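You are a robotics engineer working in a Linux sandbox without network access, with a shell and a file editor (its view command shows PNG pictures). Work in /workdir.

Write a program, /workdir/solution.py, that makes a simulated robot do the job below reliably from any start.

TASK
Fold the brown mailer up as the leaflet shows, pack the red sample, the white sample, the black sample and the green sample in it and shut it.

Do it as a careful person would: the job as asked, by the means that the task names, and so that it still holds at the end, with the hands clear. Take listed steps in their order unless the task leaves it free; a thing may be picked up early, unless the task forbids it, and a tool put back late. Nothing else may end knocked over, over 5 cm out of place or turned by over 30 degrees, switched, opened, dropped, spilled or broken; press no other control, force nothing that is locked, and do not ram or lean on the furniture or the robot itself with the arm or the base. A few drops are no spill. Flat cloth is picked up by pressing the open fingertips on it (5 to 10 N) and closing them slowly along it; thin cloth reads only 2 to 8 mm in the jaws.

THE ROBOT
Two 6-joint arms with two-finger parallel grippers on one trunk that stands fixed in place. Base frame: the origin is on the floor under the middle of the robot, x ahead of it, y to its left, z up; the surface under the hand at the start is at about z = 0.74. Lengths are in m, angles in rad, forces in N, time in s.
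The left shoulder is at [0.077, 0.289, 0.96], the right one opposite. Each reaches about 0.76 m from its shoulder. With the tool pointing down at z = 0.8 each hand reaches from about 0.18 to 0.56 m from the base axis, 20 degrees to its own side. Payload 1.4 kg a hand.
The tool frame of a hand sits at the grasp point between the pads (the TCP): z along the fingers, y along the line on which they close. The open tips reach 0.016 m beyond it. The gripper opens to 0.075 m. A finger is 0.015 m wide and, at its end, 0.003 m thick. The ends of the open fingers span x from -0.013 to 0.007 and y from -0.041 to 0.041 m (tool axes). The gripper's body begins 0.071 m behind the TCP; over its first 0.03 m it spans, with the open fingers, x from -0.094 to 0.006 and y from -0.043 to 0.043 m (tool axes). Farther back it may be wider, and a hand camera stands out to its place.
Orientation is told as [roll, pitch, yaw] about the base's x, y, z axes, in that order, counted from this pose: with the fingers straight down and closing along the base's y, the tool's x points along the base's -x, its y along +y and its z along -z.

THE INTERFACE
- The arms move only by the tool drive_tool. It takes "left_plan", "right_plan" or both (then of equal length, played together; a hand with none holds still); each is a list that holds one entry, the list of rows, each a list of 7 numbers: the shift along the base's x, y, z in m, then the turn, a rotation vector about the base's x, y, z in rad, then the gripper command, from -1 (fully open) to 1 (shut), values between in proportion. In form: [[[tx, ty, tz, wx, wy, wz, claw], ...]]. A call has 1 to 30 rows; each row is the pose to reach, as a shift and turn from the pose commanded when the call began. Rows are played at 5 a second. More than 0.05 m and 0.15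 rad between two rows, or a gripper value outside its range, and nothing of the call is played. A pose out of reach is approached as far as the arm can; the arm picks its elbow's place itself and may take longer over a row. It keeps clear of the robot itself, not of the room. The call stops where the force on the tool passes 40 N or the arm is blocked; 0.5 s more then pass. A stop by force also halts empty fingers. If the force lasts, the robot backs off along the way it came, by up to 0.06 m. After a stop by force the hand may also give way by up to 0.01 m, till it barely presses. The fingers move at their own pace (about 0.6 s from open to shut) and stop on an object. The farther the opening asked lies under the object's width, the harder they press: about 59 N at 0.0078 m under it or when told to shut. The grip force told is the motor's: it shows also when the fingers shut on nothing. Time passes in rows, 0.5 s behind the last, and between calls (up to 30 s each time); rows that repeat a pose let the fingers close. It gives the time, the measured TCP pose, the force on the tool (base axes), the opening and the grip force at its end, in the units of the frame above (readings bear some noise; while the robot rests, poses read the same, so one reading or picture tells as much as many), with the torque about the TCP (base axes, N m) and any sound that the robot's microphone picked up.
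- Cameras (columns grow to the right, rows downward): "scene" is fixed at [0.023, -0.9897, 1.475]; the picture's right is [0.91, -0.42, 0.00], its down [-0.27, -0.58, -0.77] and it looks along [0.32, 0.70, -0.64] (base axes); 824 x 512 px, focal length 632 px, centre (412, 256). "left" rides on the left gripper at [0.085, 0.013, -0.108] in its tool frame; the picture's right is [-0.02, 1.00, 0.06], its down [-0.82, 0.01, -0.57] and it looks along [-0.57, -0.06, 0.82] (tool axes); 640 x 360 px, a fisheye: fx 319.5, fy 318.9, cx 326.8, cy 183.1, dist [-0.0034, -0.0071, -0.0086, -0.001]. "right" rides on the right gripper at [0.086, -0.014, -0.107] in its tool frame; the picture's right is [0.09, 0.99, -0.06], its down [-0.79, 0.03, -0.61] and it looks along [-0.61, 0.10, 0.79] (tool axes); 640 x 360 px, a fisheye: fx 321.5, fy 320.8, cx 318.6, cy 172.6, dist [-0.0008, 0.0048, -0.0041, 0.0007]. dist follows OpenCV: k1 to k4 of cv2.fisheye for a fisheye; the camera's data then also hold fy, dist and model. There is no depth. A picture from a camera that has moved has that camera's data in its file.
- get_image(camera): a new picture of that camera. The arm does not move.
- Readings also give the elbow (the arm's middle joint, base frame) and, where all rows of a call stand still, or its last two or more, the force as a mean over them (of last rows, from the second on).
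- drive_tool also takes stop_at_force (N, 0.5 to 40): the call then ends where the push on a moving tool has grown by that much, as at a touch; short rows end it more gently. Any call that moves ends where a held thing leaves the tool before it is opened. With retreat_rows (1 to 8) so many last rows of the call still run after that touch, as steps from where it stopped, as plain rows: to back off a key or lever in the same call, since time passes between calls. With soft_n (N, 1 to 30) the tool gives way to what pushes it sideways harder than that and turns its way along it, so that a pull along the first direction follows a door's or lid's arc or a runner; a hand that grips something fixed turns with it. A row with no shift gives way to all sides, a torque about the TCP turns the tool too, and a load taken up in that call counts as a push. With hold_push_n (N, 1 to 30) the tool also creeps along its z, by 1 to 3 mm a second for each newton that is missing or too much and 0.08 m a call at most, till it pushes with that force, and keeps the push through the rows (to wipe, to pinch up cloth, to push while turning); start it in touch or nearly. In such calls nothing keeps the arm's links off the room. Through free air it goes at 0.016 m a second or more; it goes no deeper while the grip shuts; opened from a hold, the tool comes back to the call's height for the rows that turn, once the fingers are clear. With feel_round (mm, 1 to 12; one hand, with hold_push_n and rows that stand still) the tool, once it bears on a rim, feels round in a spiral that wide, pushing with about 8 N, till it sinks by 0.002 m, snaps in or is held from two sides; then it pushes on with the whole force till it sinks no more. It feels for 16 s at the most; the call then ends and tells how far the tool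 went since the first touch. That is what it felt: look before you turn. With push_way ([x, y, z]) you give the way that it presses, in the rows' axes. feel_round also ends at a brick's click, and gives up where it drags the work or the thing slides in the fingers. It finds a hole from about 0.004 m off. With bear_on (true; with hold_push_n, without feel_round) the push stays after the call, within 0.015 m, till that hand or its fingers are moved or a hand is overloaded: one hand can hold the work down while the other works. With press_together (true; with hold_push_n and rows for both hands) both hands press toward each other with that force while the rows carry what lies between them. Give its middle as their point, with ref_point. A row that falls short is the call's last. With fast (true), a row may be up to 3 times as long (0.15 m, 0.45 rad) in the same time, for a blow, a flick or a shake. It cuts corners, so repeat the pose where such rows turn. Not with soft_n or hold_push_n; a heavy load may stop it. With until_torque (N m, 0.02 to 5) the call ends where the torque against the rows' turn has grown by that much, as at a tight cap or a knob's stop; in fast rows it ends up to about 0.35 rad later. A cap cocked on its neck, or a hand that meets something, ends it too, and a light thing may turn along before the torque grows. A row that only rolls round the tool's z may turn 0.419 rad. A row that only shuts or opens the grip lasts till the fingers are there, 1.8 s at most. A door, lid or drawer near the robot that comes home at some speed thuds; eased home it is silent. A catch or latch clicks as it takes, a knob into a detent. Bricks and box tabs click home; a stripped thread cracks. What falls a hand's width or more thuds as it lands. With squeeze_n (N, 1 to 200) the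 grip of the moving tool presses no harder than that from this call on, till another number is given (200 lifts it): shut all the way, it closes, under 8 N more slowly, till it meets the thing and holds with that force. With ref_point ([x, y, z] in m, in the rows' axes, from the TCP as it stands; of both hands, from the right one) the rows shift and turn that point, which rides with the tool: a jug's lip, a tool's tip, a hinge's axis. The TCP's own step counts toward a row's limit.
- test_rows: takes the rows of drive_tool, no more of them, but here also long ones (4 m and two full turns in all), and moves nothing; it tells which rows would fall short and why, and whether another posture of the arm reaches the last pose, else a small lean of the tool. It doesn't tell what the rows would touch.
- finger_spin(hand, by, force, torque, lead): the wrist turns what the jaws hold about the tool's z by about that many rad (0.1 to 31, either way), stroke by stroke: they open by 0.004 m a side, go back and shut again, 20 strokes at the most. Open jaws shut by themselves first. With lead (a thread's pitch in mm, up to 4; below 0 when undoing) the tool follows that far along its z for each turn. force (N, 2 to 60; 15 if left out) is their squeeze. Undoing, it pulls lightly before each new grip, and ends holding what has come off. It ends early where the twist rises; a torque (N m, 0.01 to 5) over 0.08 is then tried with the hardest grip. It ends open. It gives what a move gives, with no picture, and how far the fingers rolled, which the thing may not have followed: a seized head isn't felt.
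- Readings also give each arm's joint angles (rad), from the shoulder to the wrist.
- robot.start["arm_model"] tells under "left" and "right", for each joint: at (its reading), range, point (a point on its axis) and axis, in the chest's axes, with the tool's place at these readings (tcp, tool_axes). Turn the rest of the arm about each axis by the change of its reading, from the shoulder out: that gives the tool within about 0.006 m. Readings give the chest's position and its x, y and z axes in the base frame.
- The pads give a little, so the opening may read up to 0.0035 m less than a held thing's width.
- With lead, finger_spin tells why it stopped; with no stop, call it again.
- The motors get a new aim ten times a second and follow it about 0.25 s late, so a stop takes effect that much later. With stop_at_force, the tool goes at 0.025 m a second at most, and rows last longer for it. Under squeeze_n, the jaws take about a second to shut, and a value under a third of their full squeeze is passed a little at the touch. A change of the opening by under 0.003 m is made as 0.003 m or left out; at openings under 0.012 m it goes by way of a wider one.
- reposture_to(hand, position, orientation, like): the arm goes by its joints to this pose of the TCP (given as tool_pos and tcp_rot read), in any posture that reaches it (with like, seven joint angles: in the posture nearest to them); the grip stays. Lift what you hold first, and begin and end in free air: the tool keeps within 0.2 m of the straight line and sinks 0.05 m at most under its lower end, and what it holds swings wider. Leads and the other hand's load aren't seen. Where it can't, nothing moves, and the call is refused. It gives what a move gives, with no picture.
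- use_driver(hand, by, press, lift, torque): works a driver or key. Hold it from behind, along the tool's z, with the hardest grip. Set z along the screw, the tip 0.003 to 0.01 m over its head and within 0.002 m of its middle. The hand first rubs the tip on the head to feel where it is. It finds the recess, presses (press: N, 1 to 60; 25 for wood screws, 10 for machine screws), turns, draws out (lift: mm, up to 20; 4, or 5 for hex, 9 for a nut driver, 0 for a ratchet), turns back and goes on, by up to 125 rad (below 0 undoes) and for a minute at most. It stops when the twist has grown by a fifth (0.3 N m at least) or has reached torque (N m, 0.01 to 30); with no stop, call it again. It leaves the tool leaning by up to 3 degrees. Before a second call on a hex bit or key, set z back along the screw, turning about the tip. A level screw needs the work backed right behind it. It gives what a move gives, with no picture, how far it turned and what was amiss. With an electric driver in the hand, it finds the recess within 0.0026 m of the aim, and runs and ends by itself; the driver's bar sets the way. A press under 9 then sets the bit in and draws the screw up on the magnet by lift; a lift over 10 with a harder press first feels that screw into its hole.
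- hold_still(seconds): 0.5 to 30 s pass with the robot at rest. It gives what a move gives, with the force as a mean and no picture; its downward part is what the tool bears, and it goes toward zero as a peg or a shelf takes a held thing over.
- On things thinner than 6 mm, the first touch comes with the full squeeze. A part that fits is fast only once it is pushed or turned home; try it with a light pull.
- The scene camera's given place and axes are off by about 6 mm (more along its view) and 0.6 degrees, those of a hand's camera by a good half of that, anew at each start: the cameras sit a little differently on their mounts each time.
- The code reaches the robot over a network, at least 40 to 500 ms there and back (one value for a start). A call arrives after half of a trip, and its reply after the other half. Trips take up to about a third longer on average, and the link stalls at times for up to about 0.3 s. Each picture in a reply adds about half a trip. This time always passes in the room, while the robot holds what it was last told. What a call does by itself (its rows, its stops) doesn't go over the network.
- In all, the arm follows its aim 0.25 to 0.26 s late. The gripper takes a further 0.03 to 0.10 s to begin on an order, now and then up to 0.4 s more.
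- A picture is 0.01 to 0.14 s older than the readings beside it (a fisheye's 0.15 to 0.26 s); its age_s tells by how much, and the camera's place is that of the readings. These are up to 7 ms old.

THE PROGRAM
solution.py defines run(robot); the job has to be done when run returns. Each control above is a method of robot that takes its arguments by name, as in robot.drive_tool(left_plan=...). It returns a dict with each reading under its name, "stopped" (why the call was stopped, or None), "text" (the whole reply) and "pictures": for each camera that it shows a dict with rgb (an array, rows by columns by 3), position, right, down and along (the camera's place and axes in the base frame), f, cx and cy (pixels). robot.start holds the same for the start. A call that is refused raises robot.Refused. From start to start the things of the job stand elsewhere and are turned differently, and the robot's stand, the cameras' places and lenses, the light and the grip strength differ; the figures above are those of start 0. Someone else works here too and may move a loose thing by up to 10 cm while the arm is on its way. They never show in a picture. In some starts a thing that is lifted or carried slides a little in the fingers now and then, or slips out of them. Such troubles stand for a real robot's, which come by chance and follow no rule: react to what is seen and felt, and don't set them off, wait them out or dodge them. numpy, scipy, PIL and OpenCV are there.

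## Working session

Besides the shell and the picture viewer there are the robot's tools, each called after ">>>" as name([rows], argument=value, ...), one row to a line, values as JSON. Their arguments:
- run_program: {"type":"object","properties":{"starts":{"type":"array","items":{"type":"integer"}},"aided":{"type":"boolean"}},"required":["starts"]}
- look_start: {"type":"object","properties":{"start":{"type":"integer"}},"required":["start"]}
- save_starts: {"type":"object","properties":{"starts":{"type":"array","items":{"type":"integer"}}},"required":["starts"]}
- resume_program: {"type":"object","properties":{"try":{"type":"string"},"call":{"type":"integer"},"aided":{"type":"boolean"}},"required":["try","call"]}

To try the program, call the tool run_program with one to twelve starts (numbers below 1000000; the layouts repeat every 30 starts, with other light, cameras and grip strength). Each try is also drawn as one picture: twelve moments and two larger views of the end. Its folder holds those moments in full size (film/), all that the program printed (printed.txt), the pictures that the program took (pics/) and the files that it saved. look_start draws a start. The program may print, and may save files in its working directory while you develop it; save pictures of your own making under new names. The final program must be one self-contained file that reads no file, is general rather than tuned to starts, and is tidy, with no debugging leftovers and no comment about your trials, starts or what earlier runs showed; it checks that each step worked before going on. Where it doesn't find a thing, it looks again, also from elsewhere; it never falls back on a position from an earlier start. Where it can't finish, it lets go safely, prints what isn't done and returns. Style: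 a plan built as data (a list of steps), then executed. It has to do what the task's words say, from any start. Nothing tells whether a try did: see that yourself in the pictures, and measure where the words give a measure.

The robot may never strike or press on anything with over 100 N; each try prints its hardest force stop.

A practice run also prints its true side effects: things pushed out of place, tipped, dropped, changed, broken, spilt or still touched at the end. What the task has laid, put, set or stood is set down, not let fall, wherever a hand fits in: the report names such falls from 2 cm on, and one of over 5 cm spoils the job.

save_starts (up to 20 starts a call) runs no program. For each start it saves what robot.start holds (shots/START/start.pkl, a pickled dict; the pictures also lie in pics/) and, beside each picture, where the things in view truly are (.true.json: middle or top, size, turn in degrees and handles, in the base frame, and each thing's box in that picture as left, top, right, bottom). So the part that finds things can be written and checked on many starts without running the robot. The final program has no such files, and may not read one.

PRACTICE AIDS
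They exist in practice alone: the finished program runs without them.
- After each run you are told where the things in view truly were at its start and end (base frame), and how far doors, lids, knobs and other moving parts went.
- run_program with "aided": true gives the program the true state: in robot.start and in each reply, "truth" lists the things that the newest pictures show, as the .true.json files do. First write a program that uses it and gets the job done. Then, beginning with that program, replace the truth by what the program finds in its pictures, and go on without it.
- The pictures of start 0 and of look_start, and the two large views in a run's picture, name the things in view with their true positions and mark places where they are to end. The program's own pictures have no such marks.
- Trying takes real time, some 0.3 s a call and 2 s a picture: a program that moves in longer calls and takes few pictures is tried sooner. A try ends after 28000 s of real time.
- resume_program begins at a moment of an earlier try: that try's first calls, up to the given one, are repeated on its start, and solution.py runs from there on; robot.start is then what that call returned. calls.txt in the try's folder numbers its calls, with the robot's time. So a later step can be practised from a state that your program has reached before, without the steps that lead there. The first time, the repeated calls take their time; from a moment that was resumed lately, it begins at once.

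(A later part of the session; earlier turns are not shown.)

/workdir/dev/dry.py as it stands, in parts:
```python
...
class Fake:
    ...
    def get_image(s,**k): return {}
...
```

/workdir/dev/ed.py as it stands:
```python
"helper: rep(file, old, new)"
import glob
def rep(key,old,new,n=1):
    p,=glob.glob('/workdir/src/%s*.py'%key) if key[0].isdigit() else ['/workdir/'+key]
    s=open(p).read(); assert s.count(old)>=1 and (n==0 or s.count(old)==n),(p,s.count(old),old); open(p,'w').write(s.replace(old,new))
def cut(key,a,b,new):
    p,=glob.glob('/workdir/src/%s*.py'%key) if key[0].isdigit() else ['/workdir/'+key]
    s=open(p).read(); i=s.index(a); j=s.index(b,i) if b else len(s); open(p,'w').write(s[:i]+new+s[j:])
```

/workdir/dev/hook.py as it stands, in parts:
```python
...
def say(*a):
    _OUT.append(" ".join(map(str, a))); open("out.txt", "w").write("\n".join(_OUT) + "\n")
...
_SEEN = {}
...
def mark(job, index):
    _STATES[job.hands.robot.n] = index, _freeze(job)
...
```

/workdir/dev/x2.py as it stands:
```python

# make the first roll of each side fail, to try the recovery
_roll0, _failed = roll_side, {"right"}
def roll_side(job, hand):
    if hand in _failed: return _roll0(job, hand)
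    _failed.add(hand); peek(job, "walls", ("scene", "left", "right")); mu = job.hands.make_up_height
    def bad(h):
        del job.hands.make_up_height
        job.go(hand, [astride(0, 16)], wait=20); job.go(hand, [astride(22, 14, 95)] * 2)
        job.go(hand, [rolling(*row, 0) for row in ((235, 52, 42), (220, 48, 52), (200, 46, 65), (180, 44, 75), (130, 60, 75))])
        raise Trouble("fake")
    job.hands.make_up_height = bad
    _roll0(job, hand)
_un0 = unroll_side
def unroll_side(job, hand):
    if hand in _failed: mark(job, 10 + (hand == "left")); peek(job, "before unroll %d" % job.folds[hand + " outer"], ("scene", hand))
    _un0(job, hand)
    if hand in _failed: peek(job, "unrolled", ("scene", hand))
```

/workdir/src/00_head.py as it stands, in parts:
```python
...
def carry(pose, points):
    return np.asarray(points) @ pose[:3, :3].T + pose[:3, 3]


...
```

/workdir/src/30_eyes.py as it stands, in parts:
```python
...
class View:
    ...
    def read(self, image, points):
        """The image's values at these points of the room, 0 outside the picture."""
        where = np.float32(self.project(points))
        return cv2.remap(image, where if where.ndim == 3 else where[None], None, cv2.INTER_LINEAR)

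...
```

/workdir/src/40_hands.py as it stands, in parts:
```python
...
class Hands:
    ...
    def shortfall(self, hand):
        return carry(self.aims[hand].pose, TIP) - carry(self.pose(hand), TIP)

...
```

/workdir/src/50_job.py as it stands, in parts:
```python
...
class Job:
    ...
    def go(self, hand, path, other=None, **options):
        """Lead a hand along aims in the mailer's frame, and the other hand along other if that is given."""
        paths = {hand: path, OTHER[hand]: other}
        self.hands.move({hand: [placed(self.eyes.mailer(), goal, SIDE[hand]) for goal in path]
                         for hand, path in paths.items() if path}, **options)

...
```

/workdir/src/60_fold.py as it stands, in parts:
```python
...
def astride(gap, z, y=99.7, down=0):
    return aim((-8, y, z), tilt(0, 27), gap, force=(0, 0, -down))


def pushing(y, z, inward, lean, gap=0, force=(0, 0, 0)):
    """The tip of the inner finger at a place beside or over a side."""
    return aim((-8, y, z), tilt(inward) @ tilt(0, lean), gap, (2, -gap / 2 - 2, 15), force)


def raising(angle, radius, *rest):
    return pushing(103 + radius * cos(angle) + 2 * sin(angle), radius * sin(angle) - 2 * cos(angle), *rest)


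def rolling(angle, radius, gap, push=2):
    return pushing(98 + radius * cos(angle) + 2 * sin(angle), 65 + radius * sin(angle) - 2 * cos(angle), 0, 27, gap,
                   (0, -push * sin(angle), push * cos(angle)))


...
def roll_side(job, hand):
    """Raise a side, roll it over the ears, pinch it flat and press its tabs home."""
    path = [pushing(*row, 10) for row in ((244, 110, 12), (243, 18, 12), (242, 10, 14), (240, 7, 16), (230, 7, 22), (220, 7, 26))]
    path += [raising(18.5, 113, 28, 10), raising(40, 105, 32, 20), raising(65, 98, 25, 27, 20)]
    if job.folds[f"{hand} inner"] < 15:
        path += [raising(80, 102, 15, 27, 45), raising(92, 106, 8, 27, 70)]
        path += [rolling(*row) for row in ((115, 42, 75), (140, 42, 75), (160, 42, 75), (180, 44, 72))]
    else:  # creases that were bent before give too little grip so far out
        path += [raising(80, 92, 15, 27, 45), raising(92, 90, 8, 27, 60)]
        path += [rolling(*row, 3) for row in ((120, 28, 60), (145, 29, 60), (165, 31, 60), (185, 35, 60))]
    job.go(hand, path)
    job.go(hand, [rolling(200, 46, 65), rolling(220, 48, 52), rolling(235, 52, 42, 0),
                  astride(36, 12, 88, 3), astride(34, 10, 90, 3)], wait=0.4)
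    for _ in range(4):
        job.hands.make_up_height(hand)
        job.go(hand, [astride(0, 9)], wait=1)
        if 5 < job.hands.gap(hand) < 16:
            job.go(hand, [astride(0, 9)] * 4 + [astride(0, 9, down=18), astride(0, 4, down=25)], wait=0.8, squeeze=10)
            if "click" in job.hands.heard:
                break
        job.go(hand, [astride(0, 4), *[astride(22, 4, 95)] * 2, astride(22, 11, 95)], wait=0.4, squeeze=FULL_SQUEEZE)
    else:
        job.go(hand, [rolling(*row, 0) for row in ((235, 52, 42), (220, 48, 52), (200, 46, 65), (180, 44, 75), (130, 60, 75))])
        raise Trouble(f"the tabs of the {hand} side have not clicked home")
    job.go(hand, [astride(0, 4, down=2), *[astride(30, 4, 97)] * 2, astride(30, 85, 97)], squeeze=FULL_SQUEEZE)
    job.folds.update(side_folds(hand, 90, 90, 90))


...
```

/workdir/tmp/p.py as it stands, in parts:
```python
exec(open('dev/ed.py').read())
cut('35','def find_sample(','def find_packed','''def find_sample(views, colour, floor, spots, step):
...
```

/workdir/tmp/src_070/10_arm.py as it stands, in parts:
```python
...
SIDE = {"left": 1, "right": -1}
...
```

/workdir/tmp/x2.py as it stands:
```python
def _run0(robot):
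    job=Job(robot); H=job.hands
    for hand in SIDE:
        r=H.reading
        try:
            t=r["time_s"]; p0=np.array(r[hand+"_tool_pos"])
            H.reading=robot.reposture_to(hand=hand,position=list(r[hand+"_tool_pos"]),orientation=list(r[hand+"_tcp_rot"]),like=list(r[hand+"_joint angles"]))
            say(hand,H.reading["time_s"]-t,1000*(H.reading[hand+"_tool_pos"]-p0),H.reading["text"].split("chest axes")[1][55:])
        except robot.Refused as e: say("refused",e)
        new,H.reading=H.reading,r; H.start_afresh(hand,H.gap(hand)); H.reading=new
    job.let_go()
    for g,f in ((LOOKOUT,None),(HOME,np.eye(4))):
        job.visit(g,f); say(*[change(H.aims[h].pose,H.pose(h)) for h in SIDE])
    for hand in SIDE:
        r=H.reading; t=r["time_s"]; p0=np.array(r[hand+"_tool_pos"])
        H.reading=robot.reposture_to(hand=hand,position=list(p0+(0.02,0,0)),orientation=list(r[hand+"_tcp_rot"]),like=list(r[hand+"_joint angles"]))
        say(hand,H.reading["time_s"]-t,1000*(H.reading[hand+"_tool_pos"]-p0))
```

```bash
cd /workdir && dev/tr 080 196 214; dev/tr 079 161 166
```

```text
196 lift_wall R 34,-108,35 g2 F0,0,4  | rbe77 B84
197 stand_wal R 33,-109,33 g2 F-5,-1,14  |
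198 stand_wal L -39,101,120 g66 R 32,-109,33 g2 F-3,-2,12  |
199 stand_wal L -40,75,94 g66  |
201 stand_wal L -5,73,61 g66 F-5,0,16  | lfe94 lbe90
202 stand_wal L -5,73,60 g62 F-4,0,23  |
203 stand_wal R -8,-202,124 g0  | M(379,65,732,4,0) F88
205 roll_side R -13,-106,56 g60  | rI66 rbe90 rO21 rT51
206 roll_side R -13,-102,6 g33  | rI93 rO0 rT90
207 make_up_h  |
208 make_up_h  |
209 make_up_h R -8,-95,10 g33  | rO5
210 roll_side R -7,-101,9 g2  | rI81 rT78
211 roll_side R -3,-91,14 g22  | rI75 rT72
212 make_up_h  |
213 make_up_h  |
214 make_up_h  |

161 roll_side R -6,-90,68 g73  | rT69 rI22 rO90 rfe90 rbe90
162 roll_side R -6,-89,11 g33  | rI57 rT98
163 bad R -6,-101,13 g8  | rI109 rT71
164 bad  |
165 bad  |
166 bad  |
```

```bash
cd /workdir && cat > dev/x3.py <<'E'

_roll0 = roll_side
def roll_side(job, hand):
    mark(job, 10); go = job.go
    def slow(h, path, **k):
        for a in path[5:] if len(path) > 8 else path:
            go(h, path[:6] if len(path) > 8 and a is path[5] else [a], **k); _SEEN.clear(); r = job.hands.robot; r.get_image(camera="scene")
            say(r.n, np.int32(carry(a.pose, (2, -a.gap / 2 - 2, 15))), "short", np.int32(job.hands.shortfall(h) * (1, SIDE[h], 1)), [round(r.T["brown mailer %s %s" % (h, k)]["now"]) for k in ("outer wall", "wall top", "inner wall")])
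        if len(path) < 8: raise _Halt
    job.go = slow; _roll0(job, hand)
_lock0 = lock_first_side
def lock_first_side(job):
    roll_side(job, "right") if job.folds["back"] > 80 else _lock0(job)
E
dev/build from=079_start4:179 last=11 dev/x3.py
```

```text
resume runs/079_start4 179 step 10
```

>>> resume_program(try="079_start4", call=179, aided=true)

```text
start 4: the program ran to its end; ended at 481 s after 51 calls; force stops 0; side effects: sample box right inner is still touched; sample box left front ear is still touched; sample box left back ear is still touched; picture: runs/081_start4/film.png
truly, at the start (base frame, m): brown mailer middle [0.285, 0.037, 0.732], turned -86.0 degrees; red sample middle [0.247, -0.27, 0.739], turned -11.0 degrees; brown mailer inside top [0.289, 0.037, 0.733], turned -86.0 degrees; white sample middle [0.402, -0.172, 0.739], turned -16.0 degrees; black sample middle [0.559, 0.238, 0.739], turned -161.0 degrees; green sample middle [0.372, 0.416, 0.739], turned -46.0 degrees; brown mailer left back ear middle [0.37, 0.171, 0.732], turned to 0.0 degrees (shut 90.0, open 0.0); brown mailer left wall top middle [0.274, 0.206, 0.732], turned to 0.0 degrees (shut 90.0, open 0.0); brown mailer right outer wall middle [0.293, -0.098, 0.732], turned to 0.0 degrees (shut 90.0, open 0.0); brown mailer left outer wall middle [0.276, 0.171, 0.732], turned to 0.0 degrees (shut 90.0, open 0.0); brown mailer left inner wall middle [0.272, 0.24, 0.732], turned to 0.0 degrees (shut 90.0, open 0.0); brown mailer right front ear middle [0.199, -0.098, 0.732], turned to -0.0 degrees (shut 90.0, open 0.0); brown mailer right wall top middle [0.295, -0.133, 0.732], turned to 0.0 degrees (shut 90.0, open 0.0); brown mailer right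 inner wall middle [0.297, -0.167, 0.732], turned to 0.0 degrees (shut 90.0, open 0.0); brown mailer left lid wing middle [0.468, 0.164, 0.732], turned to 0.0 degrees (shut 90.0, open 0.0); brown mailer front wall middle [0.189, 0.031, 0.732], turned to 0.0 degrees (shut 90.0, open 0.0)
truly, at the end (base frame, m): brown mailer middle [0.38, 0.065, 0.732], turned -86.0 degrees; red sample middle [0.247, -0.27, 0.739], turned -11.0 degrees; brown mailer inside top [0.384, 0.066, 0.733], turned -86.0 degrees; white sample middle [0.426, -0.316, 0.739], turned -16.0 degrees; black sample middle [0.562, 0.332, 0.739], turned -161.0 degrees; green sample middle [0.476, 0.386, 0.739], turned -46.0 degrees; brown mailer right front ear middle [0.35, -0.036, 0.763], turned to 90.1 degrees (shut 90.0, open 0.0); brown mailer right inner wall middle [0.388, -0.07, 0.738], turned to 97.7 degrees (shut 90.0, open 0.0); brown mailer right outer wall middle [0.388, -0.069, 0.733], turned to 2.2 degrees (shut 90.0, open 0.0); brown mailer right back ear middle [0.423, -0.032, 0.764], turned to 89.8 degrees (shut 90.0, open 0.0); brown mailer left front ear middle [0.337, 0.16, 0.763], turned to 96.6 degrees (shut 90.0, open 0.0); brown mailer left back ear middle [0.411, 0.167, 0.764], turned to 91.6 degrees (shut 90.0, open 0.0); brown mailer right wall top middle [0.39, -0.101, 0.738], turned to 85.7 degrees (shut 90.0, open 0.0); brown mailer left outer wall middle [0.371, 0.2, 0.732], turned to 0.2 degrees (shut 90.0, open 0.0); brown mailer left lid wing middle [0.445, 0.185, 0.858], turned to 0.0 degrees (shut 90.0, open 0.0); brown mailer front wall middle [0.315, 0.061, 0.763], turned to 88.0 degrees (shut 90.0, open 0.0)
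truly, parts that move: brown mailer left back ear turns from 90 (shut) to 0 (open) degrees: 0 at the start, 0 to 91.6 on the way, 91.6 at the end; brown mailer left wall top turns from 90 (shut) to 0 (open) degrees: 0 at the start, 0 to 16.5 on the way, 16.5 at the end; brown mailer right outer wall turns from 90 (shut) to 0 (open) degrees: 0 at the start, 0 to 55.6 on the way, 2.2 at the end; brown mailer left outer wall turns from 90 (shut) to 0 (open) degrees: 0 at the start, 0 to 0.2 on the way, 0.2 at the end; brown mailer left inner wall turns from 90 (shut) to 0 (open) degrees: 0 at the start, 0 to 6.9 on the way, 6.9 at the end; brown mailer right front ear turns from 90 (shut) to 0 (open) degrees: -0 at the start, -0 to 91.4 on the way, 90.1 at the end; brown mailer right wall top turns from 90 (shut) to 0 (open) degrees: 0 at the start, -5.5 to 85.7 on the way, 85.7 at the end; brown mailer right inner wall turns from 90 (shut) to 0 (open) degrees: 0 at the start, 0 to 97.7 on the way, 97.7 at the end
```

```bash
cd /workdir && dev/o 081 all; dev/pics 081 204-220 raw
```

```text
17:54
== 081_start4
202 [ -8 220   7] short [ 0 -1  0] [12, 9, 21]
204 [ -8 210  33] short [2 0 0] [12, 9, 21]
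206 [ -8 184  65] short [1 0 1] [23, 16, 29]
208 [ -8 146  87] short [ 1 -1  2] [40, 27, 39]
210 [ -8 120  90] short [ 0 -1  0] [47, 35, 47]
212 [ -8 101  90] short [ 0 -1  0] [56, 38, 50]
214 [-8 85 90] short [ 1 13  0] [41, 32, 46]
216 [-8 75 83] short [2 4 2] [35, 39, 53]
218 [-8 68 74] short [ 2 -2  4] [29, 45, 60]
220 [-8 62 63] short [  4 -11   5] [20, 50, 67]
222 [-8 54 51] short [  4 -13   4] [15, 57, 74]
224 [-8 59 35] short [  4 -15   3] [11, 67, 84]
226 [-8 66 23] short [ 3 -9  0] [13, 76, 92]
228 [-8 68 12] short [  4 -10   4] [6, 86, 98]
230 [-8 71 10] short [ 4 -9  3] [2, 86, 98]
halt
real 122s cpu 1s
```

View /workdir/tmp/a.png

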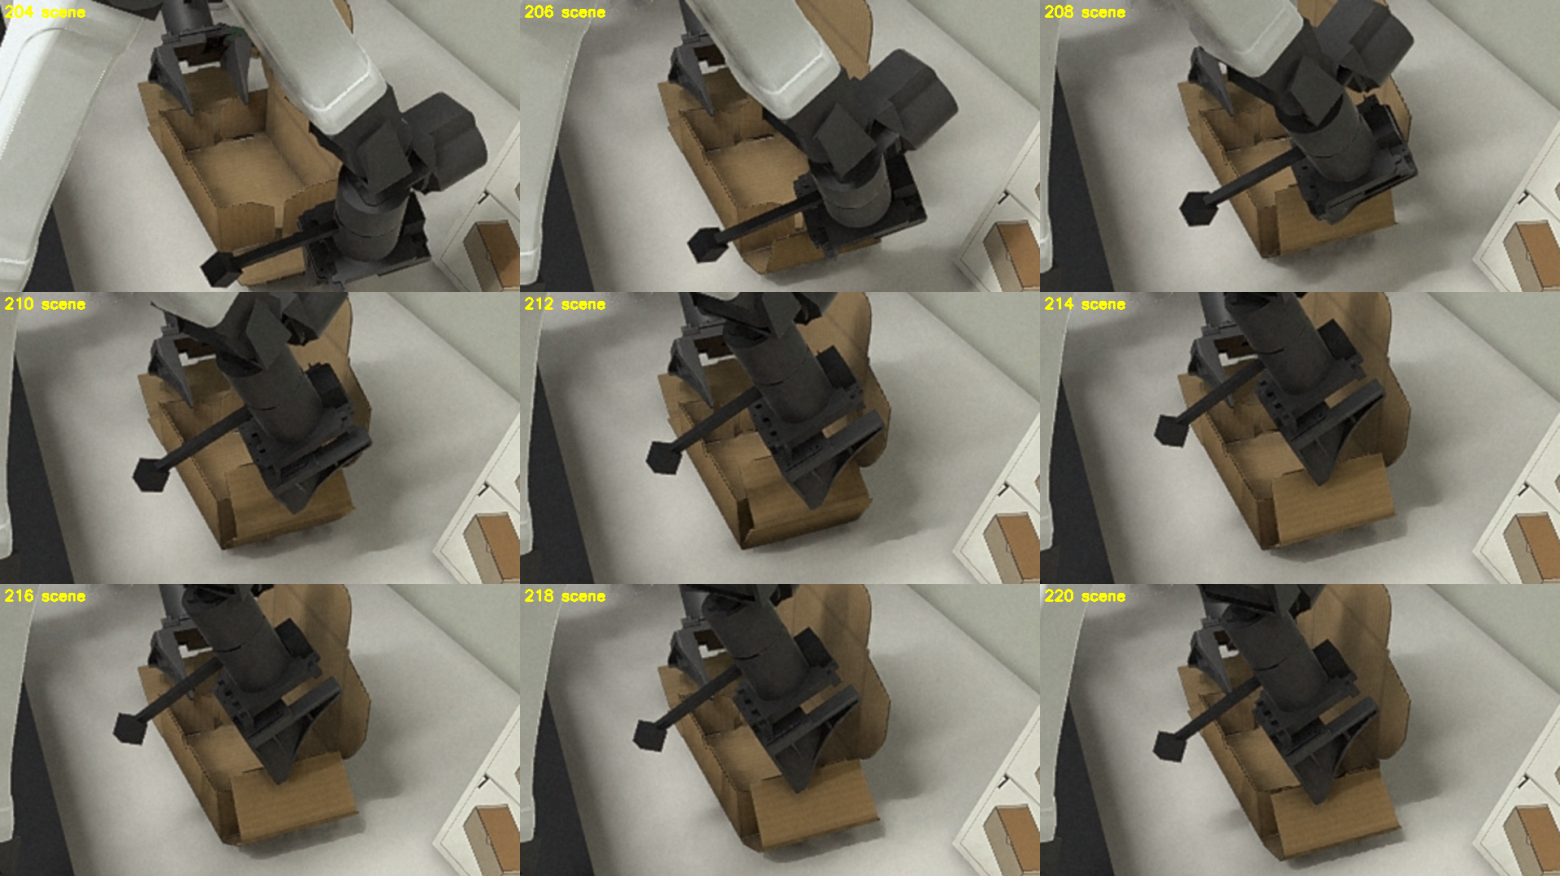

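```bash
cd /workdir && python - <<'E'
exec(open('dev/ed.py').read())
cut('60','    path += [raising(18.5, 113, 28, 10)','    for _ in range(4):\n        job.hands.make_up','''    path += [raising(18.5, 113, 28, 10), raising(40, 105, 32, 20)]
    if job.folds[f"{hand} inner"] < 15:
        path += [raising(65, 98, 25, 27, 20), raising(80, 102, 15, 27, 45), raising(92, 106, 8, 27, 70)]
        path += [rolling(*row) for row in ((115, 42, 75), (140, 42, 75), (160, 42, 75), (180, 44, 72), (180, 44, 72),
                                           (180, 44, 72), (200, 46, 65), (220, 48, 52))]
    else:  # its creases have gone soft, so the outer finger has to keep the outer wall up
        path += [pushing(y, z, inward, 27, gap) for y, z, inward, gap in (
            (163, 46, 32, 0), (148, 46, 30, 0), (128, 56, 30, 0), (104, 66, 30, 0), (78, 83, 30, 30), (62, 80, 30, 48),
            (60, 62, 18, 46), (62, 42, 8, 42))]
    job.go(hand, path + [rolling(235, 52, 42, 0), astride(36, 12, 88, 3), astride(34, 10, 90, 3)], wait=0.4)
''')
E
sed -i 's/if len(path) < 8: raise _Halt/job.go = go/' dev/x3.py; dev/build from=081_start4:200 last=11 dev/x3.py dev/x2.py
```

```text
resume runs/081_start4 200 step 10
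```

>>> resume_program(try="081_start4", call=200, aided=true)

```text
start 4: the program ran to its end; ended at 462 s after 3 calls; force stops 0; side effects: sample box left front ear is still touched; sample box left back ear is still touched; picture: runs/082_start4/film.png
truly, at the start (base frame, m): brown mailer middle [0.285, 0.037, 0.732], turned -86.0 degrees; red sample middle [0.247, -0.27, 0.739], turned -11.0 degrees; brown mailer inside top [0.289, 0.037, 0.733], turned -86.0 degrees; white sample middle [0.402, -0.172, 0.739], turned -16.0 degrees; black sample middle [0.559, 0.238, 0.739], turned -161.0 degrees; green sample middle [0.372, 0.416, 0.739], turned -46.0 degrees; brown mailer left back ear middle [0.37, 0.171, 0.732], turned to 0.0 degrees (shut 90.0, open 0.0); brown mailer left wall top middle [0.274, 0.206, 0.732], turned to 0.0 degrees (shut 90.0, open 0.0); brown mailer right outer wall middle [0.293, -0.098, 0.732], turned to 0.0 degrees (shut 90.0, open 0.0); brown mailer left outer wall middle [0.276, 0.171, 0.732], turned to 0.0 degrees (shut 90.0, open 0.0); brown mailer left inner wall middle [0.272, 0.24, 0.732], turned to 0.0 degrees (shut 90.0, open 0.0); brown mailer right front ear middle [0.199, -0.098, 0.732], turned to -0.0 degrees (shut 90.0, open 0.0); brown mailer right wall top middle [0.295, -0.133, 0.732], turned to 0.0 degrees (shut 90.0, open 0.0); brown mailer right inner wall middle [0.297, -0.167, 0.732], turned to 0.0 degrees (shut 90.0, open 0.0); brown mailer left lid wing middle [0.468, 0.164, 0.732], turned to 0.0 degrees (shut 90.0, open 0.0); brown mailer front wall middle [0.189, 0.031, 0.732], turned to 0.0 degrees (shut 90.0, open 0.0)
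truly, at the end (base frame, m): brown mailer middle [0.38, 0.064, 0.732], turned -87.0 degrees; red sample middle [0.247, -0.27, 0.739], turned -11.0 degrees; brown mailer inside top [0.384, 0.065, 0.733], turned -87.0 degrees; white sample middle [0.426, -0.316, 0.739], turned -16.0 degrees; black sample middle [0.562, 0.332, 0.739], turned -161.0 degrees; green sample middle [0.476, 0.386, 0.739], turned -46.0 degrees; brown mailer left front ear middle [0.325, 0.158, 0.771], turned to 96.4 degrees (shut 90.0, open 0.0); brown mailer left back ear middle [0.424, 0.165, 0.771], turned to 93.6 degrees (shut 90.0, open 0.0); brown mailer left outer wall middle [0.372, 0.199, 0.732], turned to 0.1 degrees (shut 90.0, open 0.0); brown mailer right inner wall middle [0.392, -0.13, 0.768], turned to 21.1 degrees (shut 90.0, open 0.0); brown mailer left wall top middle [0.37, 0.234, 0.733], turned to 16.5 degrees (shut 90.0, open 0.0); brown mailer front wall middle [0.305, 0.06, 0.761], turned to 67.6 degrees (shut 90.0, open 0.0); brown mailer back wall middle [0.457, 0.069, 0.761], turned to 66.8 degrees (shut 90.0, open 0.0); brown mailer left lid wing middle [0.488, 0.187, 0.848], turned to 0.0 degrees (shut 90.0, open 0.0); brown mailer right wall top middle [0.39, -0.104, 0.746], turned to 9.1 degrees (shut 90.0, open 0.0); brown mailer left inner wall middle [0.368, 0.265, 0.746], turned to 6.9 degrees (shut 90.0, open 0.0)
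truly, parts that move: brown mailer left back ear turns from 90 (shut) to 0 (open) degrees: 0 at the start, 0 to 93.6 on the way, 93.6 at the end; brown mailer left wall top turns from 90 (shut) to 0 (open) degrees: 0 at the start, 0 to 16.5 on the way, 16.5 at the end; brown mailer right outer wall turns from 90 (shut) to 0 (open) degrees: 0 at the start, 0 to 48.1 on the way, 11.5 at the end; brown mailer left outer wall turns from 90 (shut) to 0 (open) degrees: 0 at the start, 0 to 0.2 on the way, 0.1 at the end; brown mailer left inner wall turns from 90 (shut) to 0 (open) degrees: 0 at the start, 0 to 6.9 on the way, 6.9 at the end; brown mailer right front ear turns from 90 (shut) to 0 (open) degrees: -0 at the start, -0 to 89.1 on the way, 89.1 at the end; brown mailer right wall top turns from 90 (shut) to 0 (open) degrees: 0 at the start, -5.5 to 44.4 on the way, 9.1 at the end; brown mailer right inner wall turns from 90 (shut) to 0 (open) degrees: 0 at the start, 0 to 58.5 on the way, 21.1 at the end
```

```bash
cd /workdir && dev/o 082 all
```

```text
17:56
== 082_start4
s)
    ~~~~~~~~^^^^^^^^^^^^^^^^^^^^^^
  File "solution.py", line 1877, in lock_first_side
    roll_side(job, "right") if job.folds["back"] > 80 else _lock0(job)
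    ~~~~~~~~~^^^^^^^^^^^^^^
  File "solution.py", line 1882, in roll_side
    if hand in _failed: return _roll0(job, hand)
                               ~~~~~~^^^^^^^^^^^
  File "solution.py", line 1874, in roll_side
    job.go = slow; _roll0(job, hand)
                   ~~~~~~^^^^^^^^^^^
  File "solution.py", line 1868, in roll_side
    mark(job, 10); go = job.go
    ~~~~^^^^^^^^^
  File "solution.py", line 1846, in mark
    _STATES[job.hands.robot.n] = index, _freeze(job)
                                        ~~~~~~~^^^^^
  File "solution.py", line 1840, in _freeze
    return _pk.dumps((d, vars(job.eyes), h, t))
           ~~~~~~~~~^^^^^^^^^^^^^^^^^^^^^^^^^^^
AttributeError: Can't get local object 'roll_side.<locals>.slow'

real 4s cpu 0s
```

```bash
cd /workdir && wc -l src/*.py && cat dev/build && cat dev/x2.py dev/x3.py
```

```text
  102 src/00_head.py
   85 src/10_arm.py
   73 src/20_mailer.py
  287 src/30_eyes.py
  149 src/35_table.py
  167 src/40_hands.py
  157 src/50_job.py
  176 src/55_carry.py
  124 src/57_slide.py
  274 src/60_fold.py
  133 src/70_lid.py
   44 src/80_plan.py
 1771 total
#!/usr/bin/env python
"build [final] [last=N] [first=N] [from=RUNDIR:CALL] [extra.py ...]"
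import sys,glob,pickle,zlib,base64,os
os.chdir('/workdir'); A=dict(a.split('=') for a in sys.argv[1:] if '=' in a)
s=''.join(open(f).read() for f in sorted(glob.glob('src/[0-9]*.py')))
if 'final' not in sys.argv:
    blob,first,n=None,0,0
    if 'from' in A:
        d,n=A['from'].split(':'); n=int(n); d,=glob.glob('runs/%s*'%d) if '_' not in d else ['runs/'+d]; first,b=pickle.load(open(d+'/states.pkl','rb'))[n]; blob=base64.b64encode(zlib.compress(b)).decode(); print('resume',d,n,'step',first)
    s+='\n_BLOB,_FIRST,_LAST,_N0=%r,%d,%s,%d\n'%(blob,int(A.get('first',first)),int(A['last'])+1 if 'last' in A else None,n)+open('dev/hook.py').read()+''.join(open(a).read() for a in sys.argv[1:] if a.endswith('.py'))
compile(s,'solution.py','exec'); open('solution.py','w').write(s)

# make the first roll of each side fail, to try the recovery
_roll0, _failed = roll_side, {"right"}
def roll_side(job, hand):
    if hand in _failed: return _roll0(job, hand)
    _failed.add(hand); peek(job, "walls", ("scene", "left", "right")); mu = job.hands.make_up_height
    def bad(h):
        del job.hands.make_up_height
        job.go(hand, [astride(0, 16)], wait=20); job.go(hand, [astride(22, 14, 95)] * 2)
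        job.go(hand, [rolling(*row, 0) for row in ((235, 52, 42), (220, 48, 52), (200, 46, 65), (180, 44, 75), (130, 60, 75))])
        raise Trouble("fake")
    job.hands.make_up_height = bad
    _roll0(job, hand)
_un0 = unroll_side
def unroll_side(job, hand):
    if hand in _failed: mark(job, 10 + (hand == "left")); peek(job, "before unroll %d" % job.folds[hand + " outer"], ("scene", hand))
    _un0(job, hand)
    if hand in _failed: peek(job, "unrolled", ("scene", hand))

_roll0 = roll_side
def roll_side(job, hand):
    mark(job, 10); go = job.go
    def slow(h, path, **k):
        for a in path[5:] if len(path) > 8 else path:
            go(h, path[:6] if len(path) > 8 and a is path[5] else [a], **k); _SEEN.clear(); r = job.hands.robot; r.get_image(camera="scene")
            say(r.n, np.int32(carry(a.pose, (2, -a.gap / 2 - 2, 15))), "short", np.int32(job.hands.shortfall(h) * (1, SIDE[h], 1)), [round(r.T["brown mailer %s %s" % (h, k)]["now"]) for k in ("outer wall", "wall top", "inner wall")])
        job.go = go
    job.go = slow; _roll0(job, hand)
_lock0 = lock_first_side
def lock_first_side(job):
    roll_side(job, "right") if job.folds["back"] > 80 else _lock0(job)
```

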